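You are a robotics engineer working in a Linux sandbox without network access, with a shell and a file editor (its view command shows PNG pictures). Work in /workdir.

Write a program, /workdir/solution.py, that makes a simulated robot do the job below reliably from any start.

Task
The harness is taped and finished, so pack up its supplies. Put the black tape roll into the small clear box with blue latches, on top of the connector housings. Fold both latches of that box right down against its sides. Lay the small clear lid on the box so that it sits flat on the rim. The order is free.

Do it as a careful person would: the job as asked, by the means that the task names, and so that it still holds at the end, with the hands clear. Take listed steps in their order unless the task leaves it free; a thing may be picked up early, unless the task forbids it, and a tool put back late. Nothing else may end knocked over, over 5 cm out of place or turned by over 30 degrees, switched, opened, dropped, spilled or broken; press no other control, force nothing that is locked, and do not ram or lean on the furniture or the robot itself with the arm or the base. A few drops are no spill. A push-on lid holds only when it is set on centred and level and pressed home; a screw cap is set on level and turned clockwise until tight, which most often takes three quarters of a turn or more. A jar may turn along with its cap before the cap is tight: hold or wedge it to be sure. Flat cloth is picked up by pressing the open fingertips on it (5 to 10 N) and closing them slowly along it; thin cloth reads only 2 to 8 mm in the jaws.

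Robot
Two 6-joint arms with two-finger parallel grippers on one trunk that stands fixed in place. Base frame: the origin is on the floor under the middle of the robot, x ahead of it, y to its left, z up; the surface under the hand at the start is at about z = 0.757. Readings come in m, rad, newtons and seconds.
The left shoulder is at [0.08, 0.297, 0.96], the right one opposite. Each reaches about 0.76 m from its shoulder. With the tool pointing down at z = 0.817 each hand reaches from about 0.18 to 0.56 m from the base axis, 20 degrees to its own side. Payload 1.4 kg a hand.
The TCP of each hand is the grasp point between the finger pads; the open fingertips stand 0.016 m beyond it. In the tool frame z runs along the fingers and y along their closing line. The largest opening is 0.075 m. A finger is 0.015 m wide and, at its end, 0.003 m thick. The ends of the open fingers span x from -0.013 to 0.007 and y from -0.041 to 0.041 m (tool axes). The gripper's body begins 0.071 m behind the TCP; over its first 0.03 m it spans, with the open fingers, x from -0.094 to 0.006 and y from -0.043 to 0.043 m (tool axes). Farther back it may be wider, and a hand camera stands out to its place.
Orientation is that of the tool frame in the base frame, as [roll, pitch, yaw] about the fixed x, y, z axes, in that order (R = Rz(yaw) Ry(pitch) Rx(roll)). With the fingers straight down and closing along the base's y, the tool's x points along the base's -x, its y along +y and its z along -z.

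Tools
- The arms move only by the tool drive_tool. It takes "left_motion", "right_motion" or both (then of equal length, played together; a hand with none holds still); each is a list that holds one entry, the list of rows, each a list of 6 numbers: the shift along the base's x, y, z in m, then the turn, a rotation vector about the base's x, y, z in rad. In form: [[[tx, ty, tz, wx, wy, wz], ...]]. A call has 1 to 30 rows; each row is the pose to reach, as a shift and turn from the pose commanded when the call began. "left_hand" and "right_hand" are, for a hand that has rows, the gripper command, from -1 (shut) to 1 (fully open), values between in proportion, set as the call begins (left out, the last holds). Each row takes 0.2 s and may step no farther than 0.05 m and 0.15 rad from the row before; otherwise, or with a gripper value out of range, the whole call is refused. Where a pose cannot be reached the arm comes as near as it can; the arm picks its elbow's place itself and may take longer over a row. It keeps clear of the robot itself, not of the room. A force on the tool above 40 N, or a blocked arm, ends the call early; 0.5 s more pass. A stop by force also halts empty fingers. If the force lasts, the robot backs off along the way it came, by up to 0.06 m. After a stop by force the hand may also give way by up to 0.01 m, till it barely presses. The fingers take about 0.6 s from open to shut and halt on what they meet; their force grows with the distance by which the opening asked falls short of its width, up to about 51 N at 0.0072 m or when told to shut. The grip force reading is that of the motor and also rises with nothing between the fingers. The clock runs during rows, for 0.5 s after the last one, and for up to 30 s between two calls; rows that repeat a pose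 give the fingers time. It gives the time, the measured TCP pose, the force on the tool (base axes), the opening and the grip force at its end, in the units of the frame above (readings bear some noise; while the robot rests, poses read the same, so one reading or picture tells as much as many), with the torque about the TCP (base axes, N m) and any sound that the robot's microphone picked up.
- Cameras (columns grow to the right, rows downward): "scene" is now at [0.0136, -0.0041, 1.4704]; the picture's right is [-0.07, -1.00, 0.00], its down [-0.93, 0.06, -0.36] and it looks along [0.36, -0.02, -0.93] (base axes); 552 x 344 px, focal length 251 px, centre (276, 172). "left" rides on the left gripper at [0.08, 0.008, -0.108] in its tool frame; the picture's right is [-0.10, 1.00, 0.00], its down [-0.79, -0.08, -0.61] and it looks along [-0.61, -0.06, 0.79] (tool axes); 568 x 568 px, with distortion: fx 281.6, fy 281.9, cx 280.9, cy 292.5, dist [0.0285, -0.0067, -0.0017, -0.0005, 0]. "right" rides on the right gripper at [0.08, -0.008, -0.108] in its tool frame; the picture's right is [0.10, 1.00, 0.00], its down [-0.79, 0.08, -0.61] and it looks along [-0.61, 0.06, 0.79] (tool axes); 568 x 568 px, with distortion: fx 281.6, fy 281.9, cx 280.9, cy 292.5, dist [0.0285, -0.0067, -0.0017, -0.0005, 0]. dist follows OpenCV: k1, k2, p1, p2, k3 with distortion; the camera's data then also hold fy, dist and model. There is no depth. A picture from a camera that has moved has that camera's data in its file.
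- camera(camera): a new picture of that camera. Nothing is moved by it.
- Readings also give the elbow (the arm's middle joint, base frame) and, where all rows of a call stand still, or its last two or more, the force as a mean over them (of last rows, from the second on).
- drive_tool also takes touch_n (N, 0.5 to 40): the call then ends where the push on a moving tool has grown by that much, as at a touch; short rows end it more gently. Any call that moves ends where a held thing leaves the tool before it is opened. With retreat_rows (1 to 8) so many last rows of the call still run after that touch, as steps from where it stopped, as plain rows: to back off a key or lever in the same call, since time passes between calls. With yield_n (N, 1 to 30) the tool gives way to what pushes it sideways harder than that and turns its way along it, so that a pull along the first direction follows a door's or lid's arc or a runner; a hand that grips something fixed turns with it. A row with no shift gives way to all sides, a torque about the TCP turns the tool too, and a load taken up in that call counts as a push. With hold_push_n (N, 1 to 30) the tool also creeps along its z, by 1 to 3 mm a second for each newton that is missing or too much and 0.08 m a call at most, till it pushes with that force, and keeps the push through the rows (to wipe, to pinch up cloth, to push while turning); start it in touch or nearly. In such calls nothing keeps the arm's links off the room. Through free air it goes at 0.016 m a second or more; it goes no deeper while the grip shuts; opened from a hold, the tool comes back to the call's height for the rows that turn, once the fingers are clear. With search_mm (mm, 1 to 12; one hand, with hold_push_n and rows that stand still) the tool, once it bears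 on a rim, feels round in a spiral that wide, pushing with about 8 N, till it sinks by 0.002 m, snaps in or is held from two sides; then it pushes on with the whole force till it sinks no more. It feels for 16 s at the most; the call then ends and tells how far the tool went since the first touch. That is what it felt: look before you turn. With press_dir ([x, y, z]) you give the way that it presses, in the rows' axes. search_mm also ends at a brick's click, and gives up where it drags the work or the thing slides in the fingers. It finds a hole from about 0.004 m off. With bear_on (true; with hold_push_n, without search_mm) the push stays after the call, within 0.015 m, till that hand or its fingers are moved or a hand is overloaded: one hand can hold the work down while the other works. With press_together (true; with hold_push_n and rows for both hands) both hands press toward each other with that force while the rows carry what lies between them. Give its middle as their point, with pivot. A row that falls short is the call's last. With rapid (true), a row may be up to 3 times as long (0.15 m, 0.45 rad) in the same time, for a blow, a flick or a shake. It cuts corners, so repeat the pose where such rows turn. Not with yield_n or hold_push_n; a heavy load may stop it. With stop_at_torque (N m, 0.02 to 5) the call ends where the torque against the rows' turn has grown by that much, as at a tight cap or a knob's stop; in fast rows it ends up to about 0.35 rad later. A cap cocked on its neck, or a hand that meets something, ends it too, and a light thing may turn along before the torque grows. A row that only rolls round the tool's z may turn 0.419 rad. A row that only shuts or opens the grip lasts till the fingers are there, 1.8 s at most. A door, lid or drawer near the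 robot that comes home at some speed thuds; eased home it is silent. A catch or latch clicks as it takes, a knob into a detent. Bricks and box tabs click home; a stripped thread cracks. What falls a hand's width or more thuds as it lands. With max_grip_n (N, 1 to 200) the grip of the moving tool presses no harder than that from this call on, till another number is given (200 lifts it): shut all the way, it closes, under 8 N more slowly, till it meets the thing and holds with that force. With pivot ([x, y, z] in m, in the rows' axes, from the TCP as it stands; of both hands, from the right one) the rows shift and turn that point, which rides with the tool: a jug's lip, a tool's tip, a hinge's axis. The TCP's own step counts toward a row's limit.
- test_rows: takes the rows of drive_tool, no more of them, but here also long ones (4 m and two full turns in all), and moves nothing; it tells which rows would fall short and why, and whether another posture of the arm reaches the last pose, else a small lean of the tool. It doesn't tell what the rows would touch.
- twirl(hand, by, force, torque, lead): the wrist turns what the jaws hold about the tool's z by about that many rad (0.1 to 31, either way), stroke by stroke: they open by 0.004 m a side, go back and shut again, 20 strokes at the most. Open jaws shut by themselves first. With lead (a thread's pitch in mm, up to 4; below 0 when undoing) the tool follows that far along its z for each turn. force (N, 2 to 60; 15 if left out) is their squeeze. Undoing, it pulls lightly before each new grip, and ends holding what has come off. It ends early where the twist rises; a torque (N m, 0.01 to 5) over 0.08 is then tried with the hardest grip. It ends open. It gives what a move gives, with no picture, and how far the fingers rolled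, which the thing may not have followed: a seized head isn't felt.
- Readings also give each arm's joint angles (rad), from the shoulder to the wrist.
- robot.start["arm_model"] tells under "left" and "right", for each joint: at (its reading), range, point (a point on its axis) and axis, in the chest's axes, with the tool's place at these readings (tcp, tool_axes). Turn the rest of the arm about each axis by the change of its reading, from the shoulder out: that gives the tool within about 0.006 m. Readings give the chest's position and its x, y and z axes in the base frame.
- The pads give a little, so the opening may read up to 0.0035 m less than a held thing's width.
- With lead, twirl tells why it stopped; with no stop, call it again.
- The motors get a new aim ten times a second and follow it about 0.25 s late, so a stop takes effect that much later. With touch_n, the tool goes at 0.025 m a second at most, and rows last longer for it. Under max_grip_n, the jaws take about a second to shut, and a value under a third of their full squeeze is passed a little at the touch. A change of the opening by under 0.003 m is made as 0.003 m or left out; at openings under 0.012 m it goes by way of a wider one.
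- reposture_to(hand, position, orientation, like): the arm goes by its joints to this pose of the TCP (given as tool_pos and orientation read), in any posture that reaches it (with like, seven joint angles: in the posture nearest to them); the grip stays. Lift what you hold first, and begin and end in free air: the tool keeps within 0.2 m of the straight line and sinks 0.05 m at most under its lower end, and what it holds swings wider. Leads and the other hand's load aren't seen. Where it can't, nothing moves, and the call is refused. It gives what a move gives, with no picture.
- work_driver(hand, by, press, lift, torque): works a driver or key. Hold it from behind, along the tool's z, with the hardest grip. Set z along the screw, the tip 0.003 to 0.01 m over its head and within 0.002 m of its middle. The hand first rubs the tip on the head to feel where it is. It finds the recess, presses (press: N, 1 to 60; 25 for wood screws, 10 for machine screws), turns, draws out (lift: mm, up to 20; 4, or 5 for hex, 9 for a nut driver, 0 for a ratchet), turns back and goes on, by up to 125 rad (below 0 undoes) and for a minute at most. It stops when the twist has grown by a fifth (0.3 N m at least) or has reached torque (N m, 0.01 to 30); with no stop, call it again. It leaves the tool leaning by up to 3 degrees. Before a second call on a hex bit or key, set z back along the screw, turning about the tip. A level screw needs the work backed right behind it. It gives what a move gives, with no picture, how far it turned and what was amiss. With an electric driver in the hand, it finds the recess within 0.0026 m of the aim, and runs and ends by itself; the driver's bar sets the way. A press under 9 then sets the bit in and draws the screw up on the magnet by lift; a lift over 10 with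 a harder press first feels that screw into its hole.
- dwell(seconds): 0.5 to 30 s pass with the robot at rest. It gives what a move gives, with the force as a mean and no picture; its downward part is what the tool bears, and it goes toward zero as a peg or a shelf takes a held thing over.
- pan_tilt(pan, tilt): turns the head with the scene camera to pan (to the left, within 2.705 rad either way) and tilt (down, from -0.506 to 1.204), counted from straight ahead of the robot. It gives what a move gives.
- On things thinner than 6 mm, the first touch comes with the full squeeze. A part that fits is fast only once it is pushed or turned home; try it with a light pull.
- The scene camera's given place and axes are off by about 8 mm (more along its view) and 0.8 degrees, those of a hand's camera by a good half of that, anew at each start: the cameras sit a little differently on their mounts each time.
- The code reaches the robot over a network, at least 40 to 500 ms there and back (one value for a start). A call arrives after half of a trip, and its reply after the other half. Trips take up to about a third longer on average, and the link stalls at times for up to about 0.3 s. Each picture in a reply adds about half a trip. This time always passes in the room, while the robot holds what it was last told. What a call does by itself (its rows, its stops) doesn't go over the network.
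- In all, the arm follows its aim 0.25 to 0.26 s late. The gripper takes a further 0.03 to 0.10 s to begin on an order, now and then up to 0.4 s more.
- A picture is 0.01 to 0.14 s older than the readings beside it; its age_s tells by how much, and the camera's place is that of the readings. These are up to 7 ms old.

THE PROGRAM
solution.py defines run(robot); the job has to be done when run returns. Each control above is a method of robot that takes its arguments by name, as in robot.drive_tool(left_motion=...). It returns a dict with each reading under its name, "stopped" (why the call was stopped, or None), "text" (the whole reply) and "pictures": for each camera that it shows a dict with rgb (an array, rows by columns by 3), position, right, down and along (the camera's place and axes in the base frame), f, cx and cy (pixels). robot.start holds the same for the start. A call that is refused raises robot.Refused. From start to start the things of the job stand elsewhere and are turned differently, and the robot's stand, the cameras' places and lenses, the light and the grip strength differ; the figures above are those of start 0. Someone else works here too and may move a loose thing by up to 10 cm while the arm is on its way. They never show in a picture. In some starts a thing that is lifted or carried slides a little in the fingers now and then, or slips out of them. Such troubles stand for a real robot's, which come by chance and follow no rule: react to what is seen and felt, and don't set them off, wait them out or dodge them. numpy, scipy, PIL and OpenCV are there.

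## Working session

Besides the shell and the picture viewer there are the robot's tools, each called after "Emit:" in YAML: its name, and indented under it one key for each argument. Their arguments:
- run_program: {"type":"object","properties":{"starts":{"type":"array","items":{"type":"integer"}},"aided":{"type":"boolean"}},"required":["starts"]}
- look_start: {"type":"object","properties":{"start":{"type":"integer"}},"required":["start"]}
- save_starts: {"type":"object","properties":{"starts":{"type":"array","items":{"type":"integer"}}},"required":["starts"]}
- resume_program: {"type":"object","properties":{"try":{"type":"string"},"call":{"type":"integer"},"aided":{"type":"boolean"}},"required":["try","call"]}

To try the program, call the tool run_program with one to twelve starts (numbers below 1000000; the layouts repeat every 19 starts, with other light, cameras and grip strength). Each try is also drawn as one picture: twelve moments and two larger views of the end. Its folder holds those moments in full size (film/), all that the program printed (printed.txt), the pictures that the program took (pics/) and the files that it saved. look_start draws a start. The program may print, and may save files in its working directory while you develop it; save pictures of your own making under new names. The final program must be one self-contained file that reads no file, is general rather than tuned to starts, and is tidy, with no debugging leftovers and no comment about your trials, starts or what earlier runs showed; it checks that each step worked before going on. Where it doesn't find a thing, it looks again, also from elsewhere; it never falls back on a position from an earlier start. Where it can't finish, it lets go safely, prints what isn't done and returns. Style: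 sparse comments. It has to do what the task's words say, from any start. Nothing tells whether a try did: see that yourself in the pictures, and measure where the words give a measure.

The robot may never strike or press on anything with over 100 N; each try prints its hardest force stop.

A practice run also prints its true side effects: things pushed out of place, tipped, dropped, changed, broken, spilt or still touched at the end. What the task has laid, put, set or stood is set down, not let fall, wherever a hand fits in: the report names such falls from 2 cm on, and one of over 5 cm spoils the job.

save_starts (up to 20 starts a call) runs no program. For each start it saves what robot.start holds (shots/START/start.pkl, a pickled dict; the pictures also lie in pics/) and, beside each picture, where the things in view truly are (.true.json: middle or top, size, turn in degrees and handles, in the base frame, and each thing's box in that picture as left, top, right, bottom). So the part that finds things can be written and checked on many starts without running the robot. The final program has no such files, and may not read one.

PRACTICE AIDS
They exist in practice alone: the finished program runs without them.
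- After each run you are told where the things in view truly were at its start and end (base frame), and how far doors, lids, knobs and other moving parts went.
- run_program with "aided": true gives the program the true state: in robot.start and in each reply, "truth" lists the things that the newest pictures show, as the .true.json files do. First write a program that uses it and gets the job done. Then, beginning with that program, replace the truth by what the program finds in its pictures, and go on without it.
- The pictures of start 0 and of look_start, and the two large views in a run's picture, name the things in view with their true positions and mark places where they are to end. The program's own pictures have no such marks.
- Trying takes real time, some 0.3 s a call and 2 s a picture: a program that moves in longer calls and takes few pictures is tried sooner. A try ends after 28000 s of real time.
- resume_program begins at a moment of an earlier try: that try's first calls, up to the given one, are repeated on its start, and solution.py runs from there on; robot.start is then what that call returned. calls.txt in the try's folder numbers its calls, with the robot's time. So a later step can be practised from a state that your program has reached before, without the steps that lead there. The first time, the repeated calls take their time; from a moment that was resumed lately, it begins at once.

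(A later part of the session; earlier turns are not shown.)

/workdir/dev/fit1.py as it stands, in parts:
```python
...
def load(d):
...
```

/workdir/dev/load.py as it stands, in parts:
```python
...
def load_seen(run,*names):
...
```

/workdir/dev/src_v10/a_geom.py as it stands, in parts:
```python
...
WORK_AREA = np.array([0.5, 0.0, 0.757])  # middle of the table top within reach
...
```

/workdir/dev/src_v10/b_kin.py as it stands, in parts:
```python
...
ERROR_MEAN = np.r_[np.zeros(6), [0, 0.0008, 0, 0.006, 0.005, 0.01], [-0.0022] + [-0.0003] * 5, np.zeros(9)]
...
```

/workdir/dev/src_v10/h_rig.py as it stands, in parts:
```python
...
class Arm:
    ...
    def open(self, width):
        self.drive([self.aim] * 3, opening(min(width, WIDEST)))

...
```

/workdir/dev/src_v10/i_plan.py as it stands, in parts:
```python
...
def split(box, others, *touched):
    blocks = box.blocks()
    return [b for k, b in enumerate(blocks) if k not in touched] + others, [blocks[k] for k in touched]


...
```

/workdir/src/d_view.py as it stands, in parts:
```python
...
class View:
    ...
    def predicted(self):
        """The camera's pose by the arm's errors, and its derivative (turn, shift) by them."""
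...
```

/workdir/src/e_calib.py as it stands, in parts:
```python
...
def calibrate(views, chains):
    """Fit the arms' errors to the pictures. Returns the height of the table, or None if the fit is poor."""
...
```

Emit:
run_program:
  starts: [403,411,412,413,414,415,416]
  aided: true

```text
start 403: the program ran to its end; ended at 699 s after 354 calls; force stops 0; side effects: none; picture: runs/070_start403/film.png
truly, at the start (base frame, m): left latch of the small parts box middle [0.481, 0.146, 0.829], turned to 180.0 degrees (shut 0.0, open 180.0); right latch of the small parts box middle [0.533, 0.031, 0.829], turned to 180.0 degrees (shut 0.0, open 180.0); insulating tape middle [0.54, -0.1, 0.775], turned -14.0 degrees; small parts box middle [0.507, 0.088, 0.793], turned -65.0 degrees; small box lid middle [0.396, -0.247, 0.775], turned 168.0 degrees; small box rim top [0.507, 0.088, 0.82], turned -65.0 degrees; connector housing middle [0.478, 0.042, 0.774], turned -137.0 degrees; connector housing middle [0.465, 0.069, 0.774], turned -159.0 degrees; connector housing middle [0.452, 0.097, 0.774], turned -65.0 degrees; connector housing middle [0.506, 0.054, 0.774], turned 33.0 degrees; connector housing middle [0.493, 0.082, 0.774], turned -46.0 degrees; connector housing middle [0.48, 0.11, 0.774], turned -177.0 degrees; connector housing middle [0.533, 0.067, 0.774], turned 44.0 degrees; connector housing middle [0.521, 0.095, 0.774], turned -66.0 degrees; connector housing middle [0.508, 0.122, 0.774], turned 93.0 degrees; connector housing middle [0.561, 0.08, 0.774], turned -89.0 degrees
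truly, at the end (base frame, m): left latch of the small parts box middle [0.472, 0.143, 0.8], turned to -0.0 degrees (shut 0.0, open 180.0); right latch of the small parts box middle [0.534, 0.028, 0.8], turned to -0.0 degrees (shut 0.0, open 180.0); insulating tape middle [0.502, 0.089, 0.788], turned -73.0 degrees; small parts box middle [0.503, 0.086, 0.793], turned -62.0 degrees; small box lid middle [0.502, 0.086, 0.83], turned 118.0 degrees; small box rim top [0.503, 0.086, 0.82], turned -62.0 degrees
truly, parts that move: left latch of the small parts box turns from 0 (shut) to 180 (open) degrees: 180 at the start, -0 to 180 on the way, -0 at the end; right latch of the small parts box turns from 0 (shut) to 180 (open) degrees: 180 at the start, -0 to 180 on the way, -0 at the end; tester power switch turns from -22 (shut) to 22 (open) degrees: -22 at the start, -22 to -22 on the way, -22 at the end; test button slides from 0 (shut) to 4 (open) mm: -0 at the start, -0 to -0 on the way, -0 at the end
['the tape is not where it was seen.'] []  lid -0 -1 z 65 yaw 0 tilt 0

start 411: the program ran to its end; ended at 958 s after 456 calls; force stops 0; side effects: none; picture: runs/070_start411/film.png
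truly, at the start (base frame, m): left latch of the small parts box middle [0.5, 0.098, 0.816], turned to 180.0 degrees (shut 0.0, open 180.0); right latch of the small parts box middle [0.558, -0.014, 0.816], turned to 180.0 degrees (shut 0.0, open 180.0); insulating tape middle [0.644, -0.121, 0.763], turned -42.0 degrees; small parts box middle [0.529, 0.042, 0.78], turned -62.0 degrees; small box lid middle [0.329, -0.186, 0.763], turned 16.0 degrees; small box rim top [0.529, 0.042, 0.808], turned -62.0 degrees; connector housing middle [0.503, -0.006, 0.762], turned -134.0 degrees; connector housing middle [0.488, 0.021, 0.762], turned -155.0 degrees; grey lead terminal farther from the olive bench middle [0.537, -0.179, 0.754], turned 166.0 degrees; connector housing middle [0.474, 0.048, 0.762], turned -62.0 degrees; connector housing middle [0.53, 0.008, 0.762], turned 36.0 degrees; connector housing middle [0.515, 0.035, 0.762], turned -43.0 degrees; connector housing middle [0.501, 0.062, 0.762], turned -174.0 degrees; connector housing middle [0.557, 0.022, 0.762], turned 47.0 degrees; connector housing middle [0.542, 0.049, 0.762], turned -63.0 degrees; connector housing middle [0.528, 0.076, 0.762], turned 96.0 degrees
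truly, at the end (base frame, m): left latch of the small parts box middle [0.497, 0.101, 0.787], turned to -0.0 degrees (shut 0.0, open 180.0); right latch of the small parts box middle [0.559, -0.014, 0.787], turned to -0.0 degrees (shut 0.0, open 180.0); insulating tape middle [0.526, 0.045, 0.776], turned 21.0 degrees; small parts box middle [0.528, 0.043, 0.78], turned -61.0 degrees; small box lid middle [0.523, 0.044, 0.818], turned -61.0 degrees; small box rim top [0.528, 0.043, 0.808], turned -61.0 degrees
truly, parts that move: left latch of the small parts box turns from 0 (shut) to 180 (open) degrees: 180 at the start, -0 to 180 on the way, -0 at the end; right latch of the small parts box turns from 0 (shut) to 180 (open) degrees: 180 at the start, -0 to 180 on the way, -0 at the end; tester power switch turns from -22 (shut) to 22 (open) degrees: -22 at the start, -22 to -22 on the way, -22 at the end; test button slides from 0 (shut) to 4 (open) mm: -0 at the start, -0 to -0 on the way, -0 at the end
['a thing slipped from the left hand.'] []  lid -3 -4 z 65 yaw 0 tilt 0

start 412: the program ran to its end; ended at 1861 s after 814 calls; force stops 0; side effects: none; picture: runs/070_start412/film.png
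truly, at the start (base frame, m): left latch of the small parts box middle [0.524, 0.163, 0.823], turned to 180.0 degrees (shut 0.0, open 180.0); right latch of the small parts box middle [0.476, 0.047, 0.823], turned to 180.0 degrees (shut 0.0, open 180.0); insulating tape middle [0.705, -0.119, 0.769], turned -23.0 degrees; small parts box middle [0.5, 0.105, 0.787], turned -113.0 degrees; small box lid middle [0.46, -0.168, 0.769], turned -164.0 degrees; small box rim top [0.5, 0.105, 0.814], turned -113.0 degrees; connector housing middle [0.446, 0.095, 0.768], turned 175.0 degrees; connector housing middle [0.474, 0.083, 0.768], turned -14.0 degrees; connector housing middle [0.458, 0.123, 0.768], turned 154.0 degrees; connector housing middle [0.502, 0.071, 0.768], turned -4.0 degrees; connector housing middle [0.486, 0.111, 0.768], turned -94.0 degrees; connector housing middle [0.53, 0.059, 0.768], turned -136.0 degrees; connector housing middle [0.47, 0.151, 0.768], turned -112.0 degrees; connector housing middle [0.514, 0.099, 0.768], turned -113.0 degrees; connector housing middle [0.498, 0.139, 0.768], turned 136.0 degrees; connector housing middle [0.542, 0.087, 0.768], turned -44.0 degrees
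truly, at the end (base frame, m): left latch of the small parts box middle [0.527, 0.153, 0.793], turned to -0.0 degrees (shut 0.0, open 180.0); right latch of the small parts box middle [0.476, 0.034, 0.793], turned to -0.0 degrees (shut 0.0, open 180.0); insulating tape middle [0.705, -0.119, 0.769], turned -23.0 degrees; small parts box middle [0.502, 0.093, 0.787], turned -113.0 degrees; small box lid middle [0.46, -0.168, 0.769], turned -164.0 degrees; small box rim top [0.502, 0.093, 0.814], turned -113.0 degrees
truly, parts that move: left latch of the small parts box turns from 0 (shut) to 180 (open) degrees: 180 at the start, -0 to 180 on the way, -0 at the end; right latch of the small parts box turns from 0 (shut) to 180 (open) degrees: 180 at the start, -0 to 180 on the way, -0 at the end; tester power switch turns from -22 (shut) to 22 (open) degrees: -22 at the start, -22 to -22 on the way, -22 at the end; test button slides from 0 (shut) to 4 (open) mm: -0 at the start, -0 to -0 on the way, -0 at the end
['the tape was not found.', 'the tape was not found.', 'the tape was not found.', 'the tape was not found.', 'the tape was not found.', 'the tape was not found.', 'the tape was not found.', 'the tape was not found.', 'the box is not as it was expected.', 'the tape was not found.', 'a latch was not squeezed flat.', 'the box is not as it was expected.', 'the box is not as it was expected.', 'the box has moved.', 'a latch was not squeezed flat.', 'the box is not as it was expected.', 'a thing is out of reach.'] ['the tape is not in the box', 'the lid does not sit on the rim']  lid 257 63 z 10 yaw -51 tilt 0

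start 413: the program ran to its end; ended at 935 s after 425 calls; force stops 0; side effects: none; picture: runs/070_start413/film.png
truly, at the start (base frame, m): left latch of the small parts box middle [0.621, 0.1, 0.828], turned to 180.0 degrees (shut 0.0, open 180.0); right latch of the small parts box middle [0.536, 0.007, 0.828], turned to 180.0 degrees (shut 0.0, open 180.0); insulating tape middle [0.673, -0.061, 0.776], turned 31.0 degrees; small parts box middle [0.578, 0.054, 0.792], turned -132.0 degrees; small box lid middle [0.369, -0.139, 0.775], turned 168.0 degrees; small box rim top [0.578, 0.054, 0.82], turned -132.0 degrees; connector housing middle [0.524, 0.062, 0.774], turned 156.0 degrees; connector housing middle [0.545, 0.084, 0.774], turned 135.0 degrees; connector housing middle [0.547, 0.041, 0.774], turned -34.0 degrees; connector housing middle [0.565, 0.107, 0.774], turned -131.0 degrees; connector housing middle [0.567, 0.064, 0.774], turned -113.0 degrees; connector housing middle [0.588, 0.086, 0.774], turned 116.0 degrees; connector housing middle [0.569, 0.021, 0.774], turned -23.0 degrees; connector housing middle [0.59, 0.043, 0.774], turned -132.0 degrees; 6-way harness connector middle [0.604, 0.193, 0.77], turned -133.0 degrees; connector housing middle [0.61, 0.066, 0.774], turned 26.0 degrees
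truly, at the end (base frame, m): left latch of the small parts box middle [0.619, 0.095, 0.799], turned to -0.0 degrees (shut 0.0, open 180.0); right latch of the small parts box middle [0.523, 0.007, 0.799], turned to -0.0 degrees (shut 0.0, open 180.0); insulating tape middle [0.568, 0.05, 0.788], turned 46.0 degrees; small parts box middle [0.571, 0.051, 0.792], turned -137.0 degrees; small box lid middle [0.568, 0.05, 0.83], turned -137.0 degrees; small box rim top [0.571, 0.051, 0.82], turned -137.0 degrees
truly, parts that move: left latch of the small parts box turns from 0 (shut) to 180 (open) degrees: 180 at the start, -0 to 180 on the way, -0 at the end; right latch of the small parts box turns from 0 (shut) to 180 (open) degrees: 180 at the start, -0 to 180 on the way, -0 at the end; tester power switch turns from -22 (shut) to 22 (open) degrees: -22 at the start, -22 to -22 on the way, -22 at the end; test button slides from 0 (shut) to 4 (open) mm: -0 at the start, -0 to -0 on the way, -0 at the end
["a pose is out of the left arm's reach.", 'the box is not as it was expected.'] []  lid 3 -1 z 65 yaw 0 tilt 0

start 414: the program ran to its end; ended at 910 s after 403 calls; force stops 0; side effects: none; picture: runs/070_start414/film.png
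truly, at the start (base frame, m): left latch of the small parts box middle [0.569, 0.083, 0.831], turned to 180.0 degrees (shut 0.0, open 180.0); right latch of the small parts box middle [0.468, 0.008, 0.831], turned to 180.0 degrees (shut 0.0, open 180.0); insulating tape middle [0.623, -0.057, 0.777], turned 24.0 degrees; small parts box middle [0.519, 0.046, 0.795], turned -143.0 degrees; small box lid middle [0.371, -0.065, 0.777], turned 131.0 degrees; small box rim top [0.519, 0.046, 0.822], turned -143.0 degrees; connector housing middle [0.467, 0.064, 0.776], turned 145.0 degrees; connector housing middle [0.485, 0.04, 0.776], turned -45.0 degrees; connector housing middle [0.504, 0.015, 0.776], turned -34.0 degrees; connector housing middle [0.522, -0.009, 0.776], turned -166.0 degrees; connector housing middle [0.491, 0.082, 0.776], turned 124.0 degrees; connector housing middle [0.51, 0.058, 0.776], turned -124.0 degrees; connector housing middle [0.528, 0.033, 0.776], turned -144.0 degrees; grey lead terminal farther from the olive bench middle [0.543, -0.195, 0.769], turned 159.0 degrees; connector housing middle [0.546, 0.009, 0.776], turned -74.0 degrees; connector housing middle [0.516, 0.101, 0.776], turned -142.0 degrees
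truly, at the end (base frame, m): left latch of the small parts box middle [0.575, 0.079, 0.802], turned to -0.0 degrees (shut 0.0, open 180.0); right latch of the small parts box middle [0.471, 0.0, 0.802], turned to -0.0 degrees (shut 0.0, open 180.0); insulating tape middle [0.524, 0.037, 0.79], turned 23.0 degrees; small parts box middle [0.523, 0.04, 0.795], turned -143.0 degrees; small box lid middle [0.522, 0.038, 0.832], turned -143.0 degrees; small box rim top [0.523, 0.04, 0.822], turned -143.0 degrees
truly, parts that move: left latch of the small parts box turns from 0 (shut) to 180 (open) degrees: 180 at the start, -0 to 180 on the way, -0 at the end; right latch of the small parts box turns from 0 (shut) to 180 (open) degrees: 180 at the start, -0 to 180 on the way, -0 at the end; test button slides from 0 (shut) to 4 (open) mm: -0 at the start, -0 to -0 on the way, -0 at the end; tester power switch turns from -22 (shut) to 22 (open) degrees: -22 at the start, -22 to -22 on the way, -22 at the end
['the box is not as it was expected.', 'a thing slipped from the left hand.'] []  lid 2 1 z 65 yaw 0 tilt 0

start 415: the program ran to its end; ended at 649 s after 312 calls; force stops 0; side effects: none; picture: runs/070_start415/film.png
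truly, at the start (base frame, m): left latch of the small parts box middle [0.499, 0.181, 0.832], turned to 180.0 degrees (shut 0.0, open 180.0); right latch of the small parts box middle [0.486, 0.055, 0.832], turned to 180.0 degrees (shut 0.0, open 180.0); insulating tape middle [0.518, -0.238, 0.778], turned 71.0 degrees; small parts box middle [0.492, 0.118, 0.796], turned -96.0 degrees; small box lid middle [0.381, -0.135, 0.778], turned 80.0 degrees; small box rim top [0.492, 0.118, 0.823], turned -96.0 degrees; connector housing middle [0.45, 0.153, 0.777], turned -95.0 degrees; connector housing middle [0.447, 0.123, 0.777], turned 171.0 degrees; connector housing middle [0.444, 0.092, 0.777], turned -168.0 degrees; connector housing middle [0.48, 0.15, 0.777], turned 153.0 degrees; connector housing middle [0.477, 0.119, 0.777], turned -77.0 degrees; connector housing middle [0.474, 0.089, 0.777], turned 3.0 degrees; connector housing middle [0.51, 0.147, 0.777], turned 62.0 degrees; connector housing middle [0.507, 0.116, 0.777], turned -96.0 degrees; connector housing middle [0.504, 0.086, 0.777], turned 13.0 degrees; connector housing middle [0.541, 0.144, 0.777], turned 18.0 degrees
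truly, at the end (base frame, m): left latch of the small parts box middle [0.498, 0.183, 0.803], turned to -0.0 degrees (shut 0.0, open 180.0); right latch of the small parts box middle [0.487, 0.053, 0.803], turned to -0.0 degrees (shut 0.0, open 180.0); insulating tape middle [0.493, 0.116, 0.792], turned 70.0 degrees; small parts box middle [0.492, 0.118, 0.796], turned -95.0 degrees; small box lid middle [0.492, 0.118, 0.833], turned 85.0 degrees; small box rim top [0.492, 0.118, 0.823], turned -95.0 degrees
truly, parts that move: left latch of the small parts box turns from 0 (shut) to 180 (open) degrees: 180 at the start, -0 to 180 on the way, -0 at the end; right latch of the small parts box turns from 0 (shut) to 180 (open) degrees: 180 at the start, -0 to 180 on the way, -0 at the end; tester power switch turns from -22 (shut) to 22 (open) degrees: -22 at the start, -22 to -22 on the way, -22 at the end; test button slides from 0 (shut) to 4 (open) mm: -0 at the start, -0 to -0 on the way, -0 at the end
[] []  lid 0 0 z 65 yaw 0 tilt 0

start 416: the program ran to its end; ended at 719 s after 320 calls; force stops 0; side effects: none; picture: runs/070_start416/film.png
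truly, at the start (base frame, m): left latch of the small parts box middle [0.527, 0.065, 0.824], turned to 180.0 degrees (shut 0.0, open 180.0); right latch of the small parts box middle [0.426, -0.01, 0.824], turned to 180.0 degrees (shut 0.0, open 180.0); insulating tape middle [0.424, -0.313, 0.77], turned -138.0 degrees; small parts box middle [0.477, 0.028, 0.788], turned -144.0 degrees; small box lid middle [0.339, -0.19, 0.77], turned -37.0 degrees; small box rim top [0.477, 0.028, 0.815], turned -144.0 degrees; connector housing middle [0.425, 0.046, 0.769], turned 145.0 degrees; connector housing middle [0.45, 0.064, 0.769], turned 123.0 degrees; connector housing middle [0.474, 0.082, 0.769], turned -143.0 degrees; connector housing middle [0.443, 0.022, 0.769], turned -45.0 degrees; connector housing middle [0.468, 0.04, 0.769], turned -124.0 degrees; connector housing middle [0.492, 0.058, 0.769], turned 105.0 degrees; connector housing middle [0.461, -0.003, 0.769], turned -35.0 degrees; connector housing middle [0.486, 0.015, 0.769], turned -144.0 degrees; connector housing middle [0.51, 0.033, 0.769], turned 15.0 degrees; connector housing middle [0.479, -0.027, 0.769], turned -167.0 degrees
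truly, at the end (base frame, m): left latch of the small parts box middle [0.534, 0.067, 0.795], turned to -0.0 degrees (shut 0.0, open 180.0); right latch of the small parts box middle [0.427, -0.007, 0.795], turned to -0.0 degrees (shut 0.0, open 180.0); insulating tape middle [0.476, 0.031, 0.783], turned -137.0 degrees; small parts box middle [0.48, 0.03, 0.788], turned -145.0 degrees; small box lid middle [0.48, 0.033, 0.825], turned 35.0 degrees; small box rim top [0.48, 0.03, 0.815], turned -145.0 degrees; small plug housing middle [0.577, -0.566, 0.777], turned 108.0 degrees; small plug housing middle [0.575, -0.577, 0.777], turned 159.0 degrees; grey lead terminal farther from the olive bench middle [0.511, -0.284, 0.762], turned 162.0 degrees
truly, parts that move: left latch of the small parts box turns from 0 (shut) to 180 (open) degrees: 180 at the start, -0 to 180 on the way, -0 at the end; right latch of the small parts box turns from 0 (shut) to 180 (open) degrees: 180 at the start, -0 to 180 on the way, -0 at the end; tester power switch turns from -22 (shut) to 22 (open) degrees: -22 at the start, -22 to -22 on the way, -22 at the end; test button slides from 0 (shut) to 4 (open) mm: -0 at the start, -0 to -0 on the way, -0 at the end
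[] []  lid -2 -2 z 65 yaw 0 tilt 0
```

```bash
cd /workdir; grep -v SNAPSHOT runs/070_start412/log.txt | cut -c1-250
```

```text
obs0 27 err 0 0 0.3 folds 16 -2 true 0 0 agree [0.69 0.8 ] box 500 105 -113
  tape None lid [-2.  1. -6.] 1.2 0.27 0.67 | true tape 126 276 z 10 yaw -90 tilt 0  lid 267 70 z 10 yaw -51 tilt 0
Setback: the tape was not found.
obs1 12 err -4 -6 -0.7 folds 74 -1 true 0 0 agree [0.65 0.76] box 500 105 -113
  tape None lid [-0.  5. -6.] -1.1 0.31 0.71 | true tape 126 276 z 10 yaw -90 tilt 0  lid 267 70 z 10 yaw -51 tilt 0
Setback: the tape was not found.
obs2 12 err -5 -4 -0.7 folds 71 -1 true 0 0 agree [0.68 0.81] box 500 105 -113
  tape None lid [-4. -2. -6.] -0.5 0.26 0.44 | true tape 126 276 z 10 yaw -90 tilt 0  lid 267 70 z 10 yaw -51 tilt 0
Setback: the tape was not found.
obs3 12 err -3 -4 -0.5 folds 39 -1 true 0 0 agree [0.67 0.78] box 500 105 -113
  tape None lid [-3.  4. -6.] 1.2 0.30 0.71 | true tape 126 276 z 10 yaw -90 tilt 0  lid 267 70 z 10 yaw -51 tilt 0
Setback: the tape was not found.
obs4 12 err -2 -5 -0.1 folds 54 -14 true 0 0 agree [0.71 0.8 ] box 500 105 -113
  tape None lid [ 2.  1. -6.] 1.2 0.31 0.59 | true tape 126 276 z 10 yaw -90 tilt 0  lid 267 70 z 10 yaw -51 tilt 0
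Setback: the tape was not found.
obs5 12 err -3 -1 -0.1 folds 24 2 true 0 0 agree [0.7  0.75] box 500 105 -113
  tape None lid [-6.  3. -6.] 0.6 0.31 0.79 | true tape 126 276 z 10 yaw -90 tilt 0  lid 267 70 z 10 yaw -51 tilt 0
Setback: the tape was not found.
obs6 12 err -0 1 0.9 folds -0 -1 true 0 0 agree [0.75 0.73] box 500 105 -113
  tape None lid [-3. -0. -6.] 0.0 0.28 0.47 | true tape 126 276 z 10 yaw -90 tilt 0  lid 267 70 z 10 yaw -51 tilt 0
Setback: the tape was not found.
obs7 12 err -4 -4 0.8 folds 2 -17 true 0 0 agree [0.74 0.81] box 500 105 -113
  tape None lid [-2.  2. -6.] 0.6 0.35 0.82 | true tape 126 276 z 10 yaw -90 tilt 0  lid 267 70 z 10 yaw -51 tilt 0
Setback: the tape was not found.
obs8 12 err -3 -7 0.7 folds 38 -25 true 0 0 agree [0.65 0.77] box 500 105 -113
  tape [-12.   1.  13.] 0.11 lid [ 1.  3. -6.] -0.5 0.31 0.69 | true tape 126 276 z 10 yaw -90 tilt 0  lid 267 70 z 10 yaw -51 tilt 0
chk err -4 -6 -0.5 folds 38 -25 true 0 0 agree [0.69 0.83] box 500 105 -113
took r w 2.6; held r w 2.6; chk err -2 -5 0.8 folds 36 -29 true 0 0 agree [0.53 0.93] box 501 105 -113
pinched l w 10.6; tilted l w 9.7; chk err -4 -6 5.3 folds 69 -30 true 55 0 agree [0.06 0.86] box 501 103 -114
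Setback: the box is not as it was expected.
eased 61 1.3; obs9 8 err -1 0 -0.3 folds 90 1 true 55 0 agree [0.89 0.72] box 502 104 -113
  tape None lid [-4.  2. -6.] -0.5 0.33 0.73 | true tape 126 274 z 10 yaw -90 tilt 0  lid 267 68 z 10 yaw -51 tilt 0
Setback: the tape was not found.
obs10 12 err -2 -1 -0.3 folds 84 1 true 55 0 agree [0.87 0.81] box 502 104 -113
  tape [-0.  2. -2.] 0.13 lid [-0.  0. -6.] -0.5 0.26 0.31 | true tape 126 274 z 10 yaw -90 tilt 0  lid 267 68 z 10 yaw -51 tilt 0
chk err -9 -3 -1.3 folds 83 5 true 55 0 agree [0.96 0.9 ] box 502 104 -113
took r w 2.4; held r w 2.4; chk err -1 -0 0.7 folds 82 5 true 55 0 agree [0.53 0.74] box 499 104 -114
2 a 68 o 19; 2 a 70 o 19; 5 a 72 o 20; 7 a 71 o 20; 10 a 70 o 20; 12 a 72 o 21; 15 a 73 o 22; 17 a 136 o 30; eased 70 0.8; chk err 0 12 0.6 folds 134 5 true 123 0 agree [0.9  0.69] box 499 105 -114
eased 61 1.6; chk err -3 6 -0.6 folds 134 5 true 123 0 agree [0.93 0.66] box 499 105 -114
   STOPPED drive_tool stopped in row 2 (left hand): the held thing left the tool; the commanded pose is now the measured one
   TEXT 419 stopped in row 2 (left hand): the held thing left the tool; the commanded pose is now the measured one
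bite     l tip 5 -12 folds [137.   0.] w 13.2 F [ 6. -2.  2.] | box [0.504, 0.112] -115.0 tilt 0
flat     l tip -2 -14 folds [142.   0.] w 0.0 F [-5.  1.  0.] | box [0.485, 0.059] -112.0 tilt 0
Setback: a latch was not squeezed flat.
obs11 8 err -0 -2 0.1 folds 117 -1 true 142 0 agree [0.82 0.82] box 485 59 -112
  tape [-1.  3. -2.] 0.17 lid [ 1.  1. -6.] 0.0 0.27 0.48 | true tape 83 271 z 10 yaw 89 tilt 0  lid 220 62 z 10 yaw -52 tilt 0
chk err -2 -4 -0.8 folds 117 3 true 142 0 agree [0.2  0.91] box 485 59 -112
Setback: the box is not as it was expected.
obs12 8 err -1 1 1.7 folds 121 -2 true 142 0 agree [0.88 0.76] box 485 59 -112
  tape [ 1.  2. -4.] 0.18 lid [-3.  5. -6.] -1.1 0.41 0.98 | true tape 83 271 z 10 yaw 89 tilt 0  lid 220 62 z 10 yaw -52 tilt 0
chk err -3 -5 -0.9 folds 121 4 true 142 0 agree [0.09 0.91] box 485 59 -112
Setback: the box is not as it was expected.
obs13 8 err -1 -1 0.5 folds 136 -5 true 142 0 agree [0.83 0.84] box 485 59 -112
  tape [-2.  3. -2.] 0.17 lid [-0.  1. -6.] -0.5 0.41 0.74 | true tape 83 271 z 10 yaw 89 tilt 0  lid 220 62 z 10 yaw -52 tilt 0
chk err -8 9 -0.4 folds 136 -6 true 142 0 agree [0.62 0.77] box 485 59 -112
bite     l tip 2 -18 folds [162.   0.] w 17.8 F [-0. -0.  1.] | box [0.487, 0.065] -113.0 tilt 0
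flat     l tip -4 -13 folds [180.   0.] w 11.2 F [-1. -0.  0.] | box [0.486, 0.06] -112.0 tilt 0
chk err -3 6 0.1 folds 181 -6 true 180 0 agree [0.77 0.75] box 486 60 -112
chk err 2 12 1.1 folds 184 -7 true 180 0 agree [0.98 0.76] box 486 60 -112
took l w 2.4; held l w 2.6; chk err -2 0 -0.8 folds 179 -5 true 180 0 agree [0.94 0.74] box 486 60 -111
pinched r w 8.6; tilted r w 8.6; chk err -15 -12 -0.1 folds 179 67 true 180 68 agree [0.81 0.74] box 487 59 -111
chk err -3 -1 -0.8 folds 180 68 true 180 68 agree [0.93 0.95] box 487 59 -111
Setback: the box has moved.
eased 44 2.2; obs14 8 err 1 2 0.2 folds 182 94 true 180 68 agree [0.94 0.89] box 486 59 -112
  tape [ 1.  2. -4.] 0.16 lid [-2.  1. -6.] 0.0 0.37 0.70 | true tape 83 270 z 10 yaw 89 tilt 0  lid 220 61 z 10 yaw -52 tilt 0
chk err -1 10 0.4 folds 182 94 true 180 68 agree [0.91 0.83] box 486 59 -112
took l w 2.4; held l w 2.4; chk err 2 3 -1.1 folds 182 94 true 180 68 agree [0.53 0.7 ] box 485 60 -111
2 a 79 o 20; 2 a 82 o 20; 5 a 83 o 20; 7 a 83 o 20; 10 a 83 o 20; 12 a 83 o 21; 15 a 82 o 20; 17 a 145 o 27; eased 88 1.4; chk err -3 -4 -0.8 folds 182 135 true 180 124 agree [0.85 0.96] box 486 59 -111
eased 42 1.7; chk err -4 1 -0.0 folds 179 133 true 180 124 agree [0.68 0.94] box 486 59 -111
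bite     l tip 7 -16 folds [180. 135.] w 16.9 F [ 2. -1.  3.] | box [0.482, 0.051] -111.0 tilt 9
flat     l tip -6 -11 folds [180. 146.] w 3.1 F [-1.  1.  3.] | box [0.488, 0.063] -108.0 tilt 22
Setback: a latch was not squeezed flat.
obs15 8 err 0 1 -0.4 folds 178 142 true 180 146 agree [0.86 0.81] box 491 71 -109
  tape [-1.  2. -3.] 0.18 lid [ 1.  2. -6.] 0.6 0.37 0.66 | true tape 110 264 z 10 yaw 86 tilt 0  lid 236 48 z 10 yaw -55 tilt 0
chk err -3 0 -1.0 folds 179 146 true 180 146 agree [0.81 0.77] box 491 71 -109
bite     l tip 3 -20 folds [180. 163.] w 17.6 F [-0.  0.  1.] | box [0.488, 0.065] -108.0 tilt 0
flat     l tip -2 -13 folds [180. 180.] w 11.2 F [-0.  1.  1.] | box [0.491, 0.068] -110.0 tilt 0
chk err -5 1 0.6 folds 178 181 true 180 180 agree [0.81 0.9 ] box 491 68 -110
obs16 8 err -1 -4 -0.2 folds 155 188 true 180 180 agree [0.61 0.85] box 491 68 -110
  tape [-0.  1. -3.] 0.16 lid [-0.  1. -6.] 0.0 0.29 0.69 | true tape 103 265 z 10 yaw 87 tilt 0  lid 232 52 z 10 yaw -54 tilt 0
chk err 1 -5 0.5 folds 157 182 true 180 180 agree [0.36 0.43] box 491 68 -110
Setback: the box is not as it was expected.
obs17 8 err 1 2 0.0 folds 176 175 true 180 180 agree [0.99 0.68] box 491 68 -110
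  tape [ 0.  2. -3.] 0.09 lid [-3.  5. -6.] -1.1 0.37 0.85 | true tape 103 265 z 10 yaw 87 tilt 0  lid 232 52 z 10 yaw -54 tilt 0
chk err -4 6 0.3 folds 178 178 true 180 180 agree [0.76 0.91] box 491 68 -110
bite     l tip 5 -16 folds [180. 180.] w 15.8 F [ 1. -1.  0.] | box [0.493, 0.074] -111.0 tilt 0
flat     l tip -2 -13 folds [180. 180.] w 11.0 F [2. 0. 0.] | box [0.492, 0.069] -110.0 tilt 0
chk err -4 7 -0.1 folds 180 177 true 180 180 agree [0.76 0.9 ] box 492 69 -110
obs18 8 err -3 0 -0.2 folds 158 180 true 180 180 agree [0.72 0.86] box 492 69 -110
  tape [ 2.  2. -4.] 0.08 lid [ 0.  3. -6.] -0.5 0.38 0.88 | true tape 104 264 z 10 yaw 87 tilt 0  lid 234 51 z 10 yaw -54 tilt 0
chk err -3 7 -0.4 folds 182 178 true 180 180 agree [0.88 0.93] box 492 69 -110
took l w 2.4; chk err -2 9 -0.4 folds 182 177 true 180 180 agree [0.9  0.95] box 502 93 -113
obs19 8 err -5 2 -0.2 folds 179 179 true 180 180 agree [0.87 0.87] box 502 93 -113
  tape [-0.  2. -3.] 0.18 lid [-2.  3. -6.] -1.7 0.37 0.72 | true tape 116 270 z 10 yaw -90 tilt 0  lid 257 63 z 10 yaw -51 tilt 0
Setback: a thing is out of reach.
```

View /workdir/runs/070_start412/film.png

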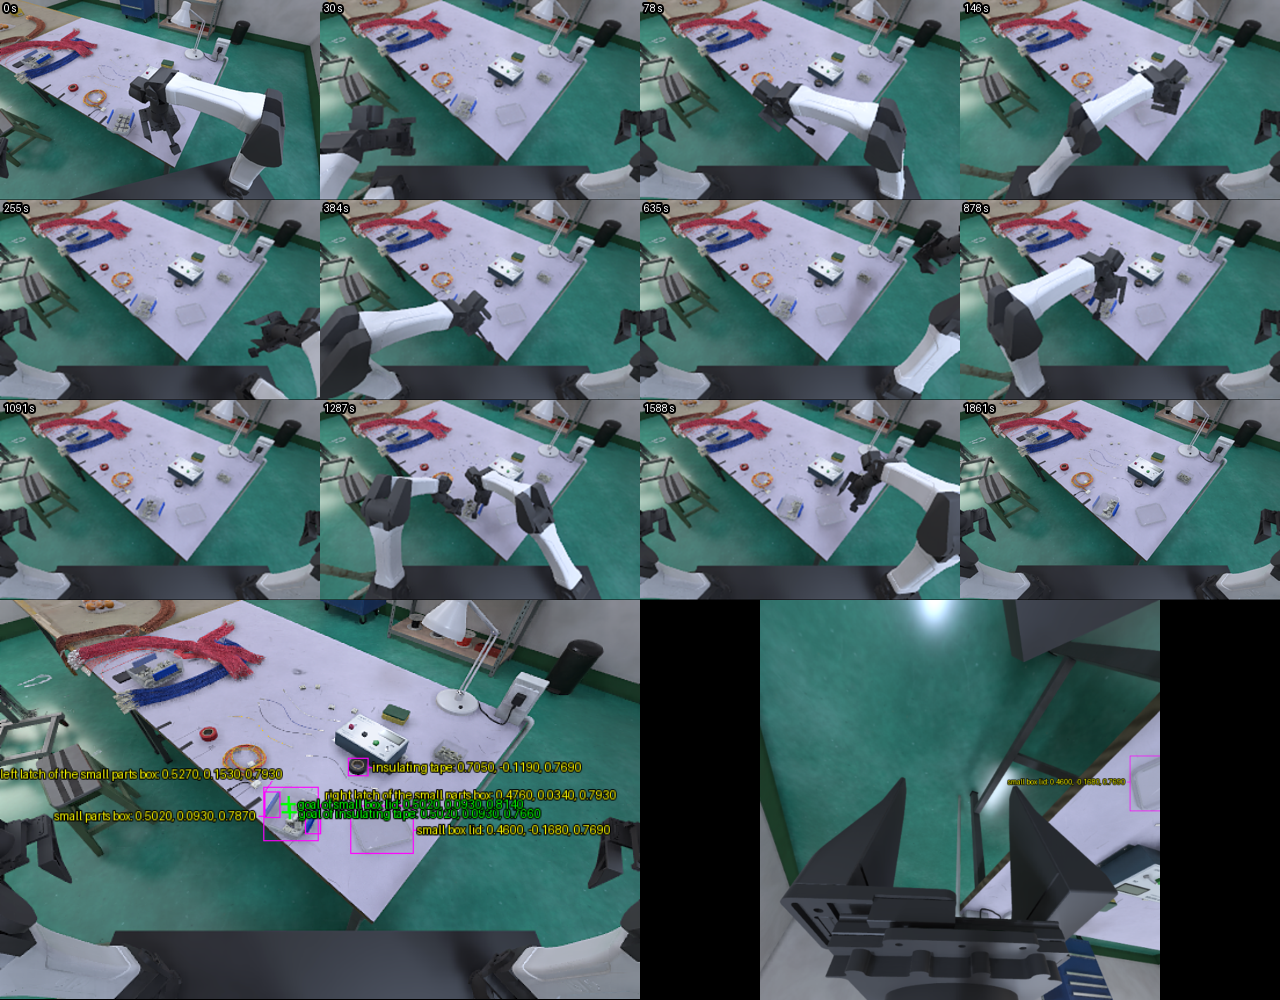

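```bash
cd /workdir && cat src/i_plan.py
```

```text
# ---------------------------------------------------------------- choosing poses

LEANS = np.radians(np.arange(-30, 71, 10))
Way = collections.namedtuple("Way", "cost arm poses width q balls aimed")


def shortfall(value, enough):
    return np.clip(1 - value / enough, 0, None) ** 2


def viewpoints(arm, targets, count, blocks, rng, steep):
    """A route of postures, as unlike each other as may be, from which the hand's camera sees the targets in turn."""
    poses = []
    for target in itertools.islice(itertools.cycle(targets), 900):
        facing = heading(target - arm.chain.points[0])
        R = tool(facing + rng.uniform(-0.4, 0.4), rng.uniform(-0.2 - 0.35 * steep, 0.6), rng.uniform(-1.3, 1.3))
        sight = unit(R @ [rng.uniform(-0.6, -0.3) + 0.15 * steep, rng.uniform(-0.25, 0.25), 1])
        eye = R @ [0.08, 0, -0.108]
        poses.append((target + sight * (rng.uniform(0.14, 0.22) + eye[2]) / min(sight[2], -0.1) - eye, R, -sight[2]))
    p, R, steepness = map(np.array, zip(*poses))
    q = arm.chain.reading(p, R)
    index = np.flatnonzero((arm.chain.room(q) > 0.1) & (p[:, 0] > 0.22) & (arm.side * p[:, 1] > -0.2))
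    index = index[arm.clearance(q[index], blocks) > 0.04]
    if len(index) < 2 * count:
        return []
    scaled, worth = q[index] / q[index].std(0) ** 0.7, steepness[index] ** (6 * steep)
    chosen = [np.argmax(worth * (index % len(targets) == 0))]
    while len(chosen) < count:
        novelty = worth * np.linalg.norm(scaled[:, None] - scaled[chosen], axis=2).min(1)
        chosen.append((novelty * np.where((index - len(chosen)) % len(targets), 0.01, 1)).argmax())
    left, route = list(q[index[chosen]]), [arm.q]
    while left:
        route.append(left.pop(np.abs(left - route[-1]).max(1).argmin()))
    return route[1:]


def ways(arm, drafts, width, blocks, touched=(), force=np.zeros(3)):
    """Of the drafts (cost, poses), those that the arm can follow, best first. The fingers may meet what is touched."""
    p, R = (np.array([[pose[i] for pose in poses] for _, poses in drafts]) for i in (0, 1))
    q = arm.chain.reading(p, R)
    aimed = arm.chain.strained(q, force)
    room = np.minimum(arm.chain.room(q), arm.chain.room(aimed) + 0.02).min(1)
    index = np.flatnonzero(room > 0.03)
    balls, aimed = (arm_balls(arm.chain, angles[index], width) for angles in (q, aimed))
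    fingers = block_gap(some(balls, slice(FINGERS)), blocks).min(1)
    rest = np.minimum(block_gap(some(balls, slice(FINGERS, -UPPER_ARM)), [*blocks, *touched]), own_gap(balls)).min(1)
    cost = shortfall(room[index], 0.2) + 2 * shortfall(fingers, 0.01) + 3 * shortfall(rest, 0.03)
    cost += sum(0.6 * shortfall(np.linalg.norm(q[index, 0] - posture, axis=-1), 0.6) for posture in arm.shunned)
    found = [Way(cost[j] + drafts[i][0], arm, drafts[i][1], width, q[i], (balls[0][j], balls[1]), aimed[0][j])
             for j, i in enumerate(index) if fingers[j] > 0.003 and rest[j] > 0.008]
    return ranked(found)


def ranked(found):
    return sorted(found, key=lambda way: way.cost)


def pinch(tip, out, tilt, flip, lean):
    """Pose with the jaws across a wall, the hand tilted outward and leant along it, its lowest corner at tip."""
    along = np.cross(Z, out)
    turn = rot(tilt * along)
    R = turn @ tool(heading(along * flip), lean)
    return tip + 0.007 * abs(np.sin(lean)) * turn[:, 2] - R @ TIP, R


def split(box, others, *touched):
    blocks = box.blocks()
    return [b for k, b in enumerate(blocks) if k not in touched] + others, [blocks[k] for k in touched]


def following(pose, old, new):
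    """A pose at a box, carried along to the box's new place."""
    return turned(shifted(pose, new.centre - old.centre), new.centre, wrap(new.yaw - old.yaw, np.pi) * Z)


# ---------------------------------------------------------------- poses for the box and its latches

HOLD_DOWN, SWEEP_RADIUS, SWEEP_END, BITE_DEPTH = 12, 0.019, 2.6, 0.024
TILTED, SWEPT, FOLDED = 0.75, 1.95, 2.75  # folds from which a latch counts as past each stage


def wall_pinches(box, k, offsets):
    middle, axes, half = box.wall(k)
    for flip, lean, (cost, offset) in itertools.product((1, -1), LEANS, offsets):
        tip = middle + (half[2] - 0.02) * axes[:, 2] + offset
        grasp = pinch(tip, level(box.yaw + k * np.pi / 2), BOX_DRAFT, flip, lean)
        yield cost + 0.3 * lean ** 2, [shifted(grasp, 0.035 * axes[:, 2]), grasp]


def holding_ways(arm, box, others, side):
    """Ways to hold the box down by a short wall, far from one latch."""
    offsets = [(15 * (0.034 - away), -away * box.out(side)) for away in (-0.012, 0, 0.012, 0.024, 0.034)]
    return ranked(way for k in (1, 3) for way in
                  ways(arm, list(wall_pinches(box, k, offsets)), 0.024, *split(box, others, k), -HOLD_DOWN * Z))


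def moving_ways(arm, box, others, goal):
    """Ways to slide the box by a short wall to where the goal box stands."""
    found = []
    for k in (1, 3):
        drafts = [(cost, poses + [following(pose, box, goal) for pose in poses[::-1]])
                  for cost, poses in wall_pinches(box, k, [(15 * abs(d), d * box.out(0)) for d in (-0.015, 0, 0.015)])]
        found += [way for way in ways(arm, drafts, 0.024, others)
                  if block_gap(way.balls, split(box, [], k)[0])[:2].min() > 0.006]
    return ranked(found)


def tilting_ways(arm, box, others, side):
    """Ways to pinch a latch that is still up and turn it outward about its hinge."""
    out, hinge, folded = box.out(side), box.hinge(side), max(box.folded[side], 0)
    along = np.cross(Z, out)
    drafts = []
    for flip, lean, shift, last in itertools.product((1, -1), LEANS, (-0.025, 0, 0.025), (0.9, 1.05, 1.2)):
        grasp = pinch(hinge + shift * along - 0.003 * out + 0.008 * Z, out, 0, flip, lean)
        poses = [turned(grasp, hinge, angle * along) for angle in np.linspace(folded, last, 4)]
        poses = [shifted(poses[0], 0.03 * rot(folded * along)[:, 2]), *poses,
                 shifted(poses[-1], 0.028 * rot(last * along)[:, 2])]
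        drafts.append((0.3 * lean ** 2 + 10 * abs(shift) + 3 * (1.2 - last), poses))
    return ways(arm, drafts, 0.026, *split(box, others, 2 * side, 4 + side))


def spoke(out, angle):
    """Direction from a hinge, at an angle outward from upright."""
    return np.sin(angle) * out + np.cos(angle) * Z


def sweeping_ways(arm, box, others, side):
    """Ways to push a latch that stands out round its hinge with the shut fingers."""
    out, hinge, folded = box.out(side), box.hinge(side), box.folded[side]
    along = np.cross(Z, out)
    drafts = []
    for flip, lean, shift, tilt in itertools.product((1, -1), LEANS, (-0.025, 0, 0.025), (0.3, 0.5, 0.7, 0.9)):
        hub = pinch(hinge + shift * along - 0.003 * spoke(out, tilt + np.pi / 2), out, tilt, flip, lean)
        poses = [shifted(hub, SWEEP_RADIUS * spoke(out, angle)) for angle in (folded - 0.75, 1.9, SWEEP_END)]
        poses = [shifted(poses[0], 0.02 * spoke(out, tilt)), *poses, shifted(poses[-1], 0.03 * spoke(out, tilt))]
        drafts.append((0.5 * lean ** 2 + 10 * abs(shift) + 2 * abs(tilt - 0.7), poses))
    return ways(arm, drafts, 0.0, *split(box, others, 2 * side, 4 + side), -14 * Z)


def squeezing_ways(arm, box, others, side):
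    """Ways to squeeze a latch against its wall. Its lip does not slide on the pads, so the hand rolls along with it."""
    out, hinge = box.out(side), box.hinge(side)
    drafts = []
    for flip, lean, shift, tilt in itertools.product((1, -1), LEANS, (-0.025, 0, 0.025), (0.1, 0.2, 0.3)):
        inside = hinge + shift * np.cross(Z, out) - 0.0115 * out - BITE_DEPTH * Z
        bite = pinch(inside + 0.017 * spoke(out, np.pi / 2 - tilt), out, -tilt, flip, lean)
        rolled = pinch(inside + 0.009 * out, out, 0.07, flip, lean)
        poses = [shifted(bite, 0.042 * spoke(out, -tilt)), bite, rolled, shifted(rolled, 0.046 * Z)]
        drafts.append((0.5 * lean ** 2 + 20 * abs(shift) + 3 * (0.3 - tilt), poses))
    return ways(arm, drafts, 0.058, *split(box, others, 2 * side, 4 + side, 6))


def arm_gap(way, standing, aimed):
    """Clearance between a way and the other arm. The robot also keeps the arms' aims apart."""
    centres, radii = way.balls
    pairs = (centres, standing), (centres, aimed), (way.aimed[1:-1], aimed)
    return np.min([gap((mine, radii), (theirs, radii)) for path, theirs in pairs for mine in path], axis=0)


def paired(arms, work, box, others, side):
    """Cost and ways of working on a latch with one hand while the other holds the box."""
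    best = np.inf, None, None
    for worker, holder in (arms, arms[::-1]):
        found = work(worker, box, others, side)[:30]
        holds = holding_ways(holder, box, others, side) if found else []
        if not holds:
            continue
        standing, aimed, costs = map(np.array, zip(*[(way.balls[0][-1], way.aimed[-1], way.cost) for way in holds]))
        for way in found:
            if way.cost + costs[0] > best[0]:
                break
            gaps = arm_gap(way, standing, aimed)
            total = np.where(gaps > 0.012, way.cost + costs + 3 * shortfall(gaps, 0.04), np.inf)
            if total.min() < best[0]:
                best = total.min(), way, holds[total.argmin()]
    return best


def latch_cost(arms, box, others, side):
    """How awkward the rest of the work on a latch is."""
    fold, hanging = box.folded[side], box.with_fold(side, SWEEP_END)
    cost = min([way.cost for arm in arms for way in squeezing_ways(arm, hanging, others, side)], default=np.inf)
    if fold < TILTED and cost < np.inf:
        cost += paired(arms, tilting_ways, box, others, side)[0]
    if fold < SWEPT and cost < np.inf:
        cost += paired(arms, sweeping_ways, box.with_fold(side, max(fold, 1.0)), others, side)[0]
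    return cost


def handiest_turn(arms, box, others, side):
    """The turn of the box, if any, that brings a latch within easy reach."""
    corners = np.array(list(itertools.product((-1, 0, 1), (-1, 0, 1), [1]))) * np.r_[BOX_HALF, 0.016]
    best = latch_cost(arms, box, others, side), 0.0
    for turn in np.outer((0.25, 0.4, 0.55, 0.75, 1.0, 1.3), (1, -1)).ravel():
        swept = np.concatenate([box.centre + corners @ rot((box.yaw + t) * Z).T for t in np.linspace(0, turn, 6)[1:]])
        cost = 2 + 3 * abs(turn) + 3 * (min(distance(swept).min() for distance in others) < 0.003)
        if cost < best[0]:
            cost += latch_cost(arms, Box(box.centre, box.yaw + turn, box.scale, box.folded), others, side)
            best = min(best, (cost, turn), key=lambda option: option[0])
    return best[1]


# ---------------------------------------------------------------- poses for the tape and the lid

def tape_taking_ways(arm, tape, blocks):
    """Ways to take the roll across its width or, where there is no room for that, by its wall."""
    wall, found = tape.scale * (TAPE_RADIUS + CORE_RADIUS) / 2 - 0.002, []
    for cost, offset, depth, width in ((0, 0, 0.013, WIDEST), (1.5, wall, 0.01, 0.042), (1.5, -wall, 0.01, 0.042)):
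        drafts = []
        for yaw, lean in itertools.product(np.arange(32) * np.pi / 16, LEANS):
            out = level(yaw - np.pi / 2)
            tip = tape.top + offset * out - depth * Z + depth / 2 * np.tan(lean - 0.35) * level(yaw)
            grasp = pinch(tip, out, 0, 1, lean)
            drafts.append((cost + 0.5 * (lean - 0.15) ** 2, [shifted(grasp, 0.03 * Z), grasp]))
        found += ways(arm, drafts, width, blocks)
    return ranked(found)


def tape_putting_ways(arm, tape, grasp, width, box, others):
    drafts = []
    for k, reach in (0, 0), (0, 0.009), (1, 0.018), (2, 0.009), (3, 0.018):
        goal = box.centre + reach * level(box.yaw + k * np.pi / 2) + (HOUSINGS + TAPE_HEIGHT * tape.scale) * Z
        for turn in np.arange(-12, 12) * np.pi / 12:
            pose = turned(shifted(grasp, goal - tape.top), goal, turn * Z)
            drafts.append((0.05 * abs(turn) + 0.4 * (reach > 0), [shifted(pose, BOX_HEIGHT * Z), pose]))
    return ways(arm, drafts, width, box.blocks()[:-1] + others)


def lid_taking_ways(arm, lid, blocks):
    """Ways to pinch the raised edge of the lid."""
    drafts, up = [], lid.axes[:, 2]
    for k, flip, lean, shift in itertools.product(range(4), (1, -1), LEANS, (-0.02, 0, 0.02)):
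        out = level(k * np.pi / 2)
        tip = (LID_HALF[k % 2] - LID_RIB / 2) * out + shift * np.cross(Z, out) + LID_HEIGHT / 2 * Z
        p, R = pinch(tip, out, 0, flip, lean)
        grasp = lid.centre + lid.axes @ p, lid.axes @ R
        drafts.append((0.4 * (k % 2) + 25 * abs(shift) + 0.5 * (lean - 0.15) ** 2, [shifted(grasp, 0.03 * up), grasp]))
    return ways(arm, drafts, 0.026, blocks, [lid.obstacle()])


def lid_putting_ways(arm, lid, grasp, width, box, others):
    drafts = []
    for yaw in (box.yaw, box.yaw + np.pi):
        pose = turned(shifted(grasp, box.rim() - lid.centre), box.rim(), rotvec(rot(yaw * Z) @ lid.axes.T))
        drafts.append((0.1 * apart(grasp, pose)[1], [shifted(pose, 0.02 * Z), pose]))
    return ways(arm, drafts, width, others, box.blocks())


def best_taking(takings, putting):
    """The way of taking a thing that goes best with a way of putting it down, or None."""
    least, best = np.inf, None
    for way in ranked(takings)[:150]:
        if way.cost > least:
            break
        cost = way.cost + min((put.cost for put in putting(way)), default=np.inf)
        if cost < least:
            least, best = cost, way
    return best
```

```bash
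cd /workdir && cat > dev/t106.py <<'E'
exec(open('/workdir/dev/load.py').read())
np.set_printoptions(precision=1);cv2.setNumThreads(1)
th=table_height
def table_height(points):
    z=points[np.abs(points-WORK_AREA).max(1)<0.3,2];h=th(points)
    print('  n',len(points),len(z),'est %.1f'%(1e3*(h-D['table0'])),np.histogram(1e3*(z-D['table0']),np.arange(-16,41,2))[0]);return h
for run in sys.argv[1:]:
    S=[s for s in load_seen(run,'obs0') if s[0]=='obs'];V=[s[1] for s in S];T,O,D=S[-1][2:]
    print(run,'table %.1f'%(1e3*(D['job']['table']-D['table0'])),'off',D['off']*1e3)
    chains=list({id(v.chain):v.chain for v in V}.values())
    for c in chains:c.error=ERROR_MEAN.copy()
    for v in V: v.t,v.R=v.predicted()[:2]
    calibrate(V,chains)
E
python3 dev/t106.py 070_start412 068_start412 070_start411
python3 - <<'E'
import pickle,glob,numpy as np
for f in sorted(glob.glob('/workdir/runs/*/obs0.pkl')):
    if int(f.split('/')[3][:3])<54: continue
    try: D=pickle.load(open(f,'rb'))
    except Exception as e: continue
    print(f.split('/')[3][9:],'%.0f/%.0f'%(1e3*(D['job']['table']-D['table0']),1e3*D['off'][2]),end='  ')
E
```

```text
070_start412 table 6.0 off [ 0.6 -4.2  1.8]
  n 140 111 est 6.0 [ 0  1  1  2  8  6  3  2  1  3 17 47 15  3  0  0  0  0  0  0  0  0  0  0  0  0  0  0]
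  n 183 154 est 6.0 [ 0  2  1  5  5  8  1  1  1  7 19 78 23  1  0  0  0  0  0  0  0  0  0  0  0  0  0  0]
  n 183 154 est 6.0 [ 0  2  1  4  6  8  1  2  1  6 18 79 23  1  0  0  0  0  0  0  0  0  0  0  0  0  0  0]
068_start412 table -7.5 off [ 1.7 -2.8 -6.2]
  n 152 125 est -6.0 [ 0  1  0  1  6 12  9  2  0  5 10 51 20  3  2  0  0  0  1  0  0  0  0  0  0  0  0  0]
  n 201 172 est -7.5 [ 0  1  1 11 20 19  6  7  4  5 18 61 13  2  1  0  0  1  0  0  0  0  0  0  0  0  0  0]
  n 200 170 est -7.5 [ 1  0  3 15 20 17  9  4  4  7 43 34  7  3  0  0  0  1  0  0  0  0  0  0  0  0  0  0]
070_start411 table -2.0 off [-18.8   1.2  -2.1]
  n 136 130 est -3.0 [ 0  0  0  1  2 10 14 35  5  3  2 13 30  3  6  2  0  0  0  0  0  0  0  0  0  0  0  0]
  n 201 191 est -2.0 [ 0  0  0  1  4 11 19 58 16 12  4 11 27 17  5  2  0  0  0  0  0  0  0  0  0  0  0  0]
  n 200 192 est -2.0 [ 0  0  0  2  2 12 19 53 20 11  4 14 31 13  5  2  0  0  0  0  0  0  0  0  0  0  0  0]
200 -4/-4  201 -1/-1  202 -0/-1  203 -8/-7  204 -4/-5  205 -6/-6  206 -4/-3  207 -3/-3  208 -5/-5  215 -3/-6  204 -3/-4  209 -2/-2  210 2/1  211 -4/-3  212 -2/-3  213 -4/-4  214 -4/-5  216 -3/-5  217 -4/-5  218 -4/-5  219 -3/-3  220 -3/-3  221 -2/-3  222 -8/-6  223 -4/-5  224 -6/-6  225 -1/-1  226 -3/-3  311 -1/-2  312 -5/-7  317 -7/-7  318 -3/-5  343 1/1  365 -6/-6  343 2/2  400 -0/-1  401 -3/-3  402 -3/-4  403 -5/-5  404 -3/-4  405 -2/-3  411 -3/-3  412 -7/-6  413 -3/-5  414 -5/-5  415 -4/-4  416 -3/-3  403 -5/-5  406 -2/-3  407 -5/-6  408 -3/-3  409 -3/-3  410 -2/-2  403 -5/-4  411 -2/-2  412 6/2  413 -4/-5  414 -3/-4  415 -5/-4  416 -2/-2  
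```

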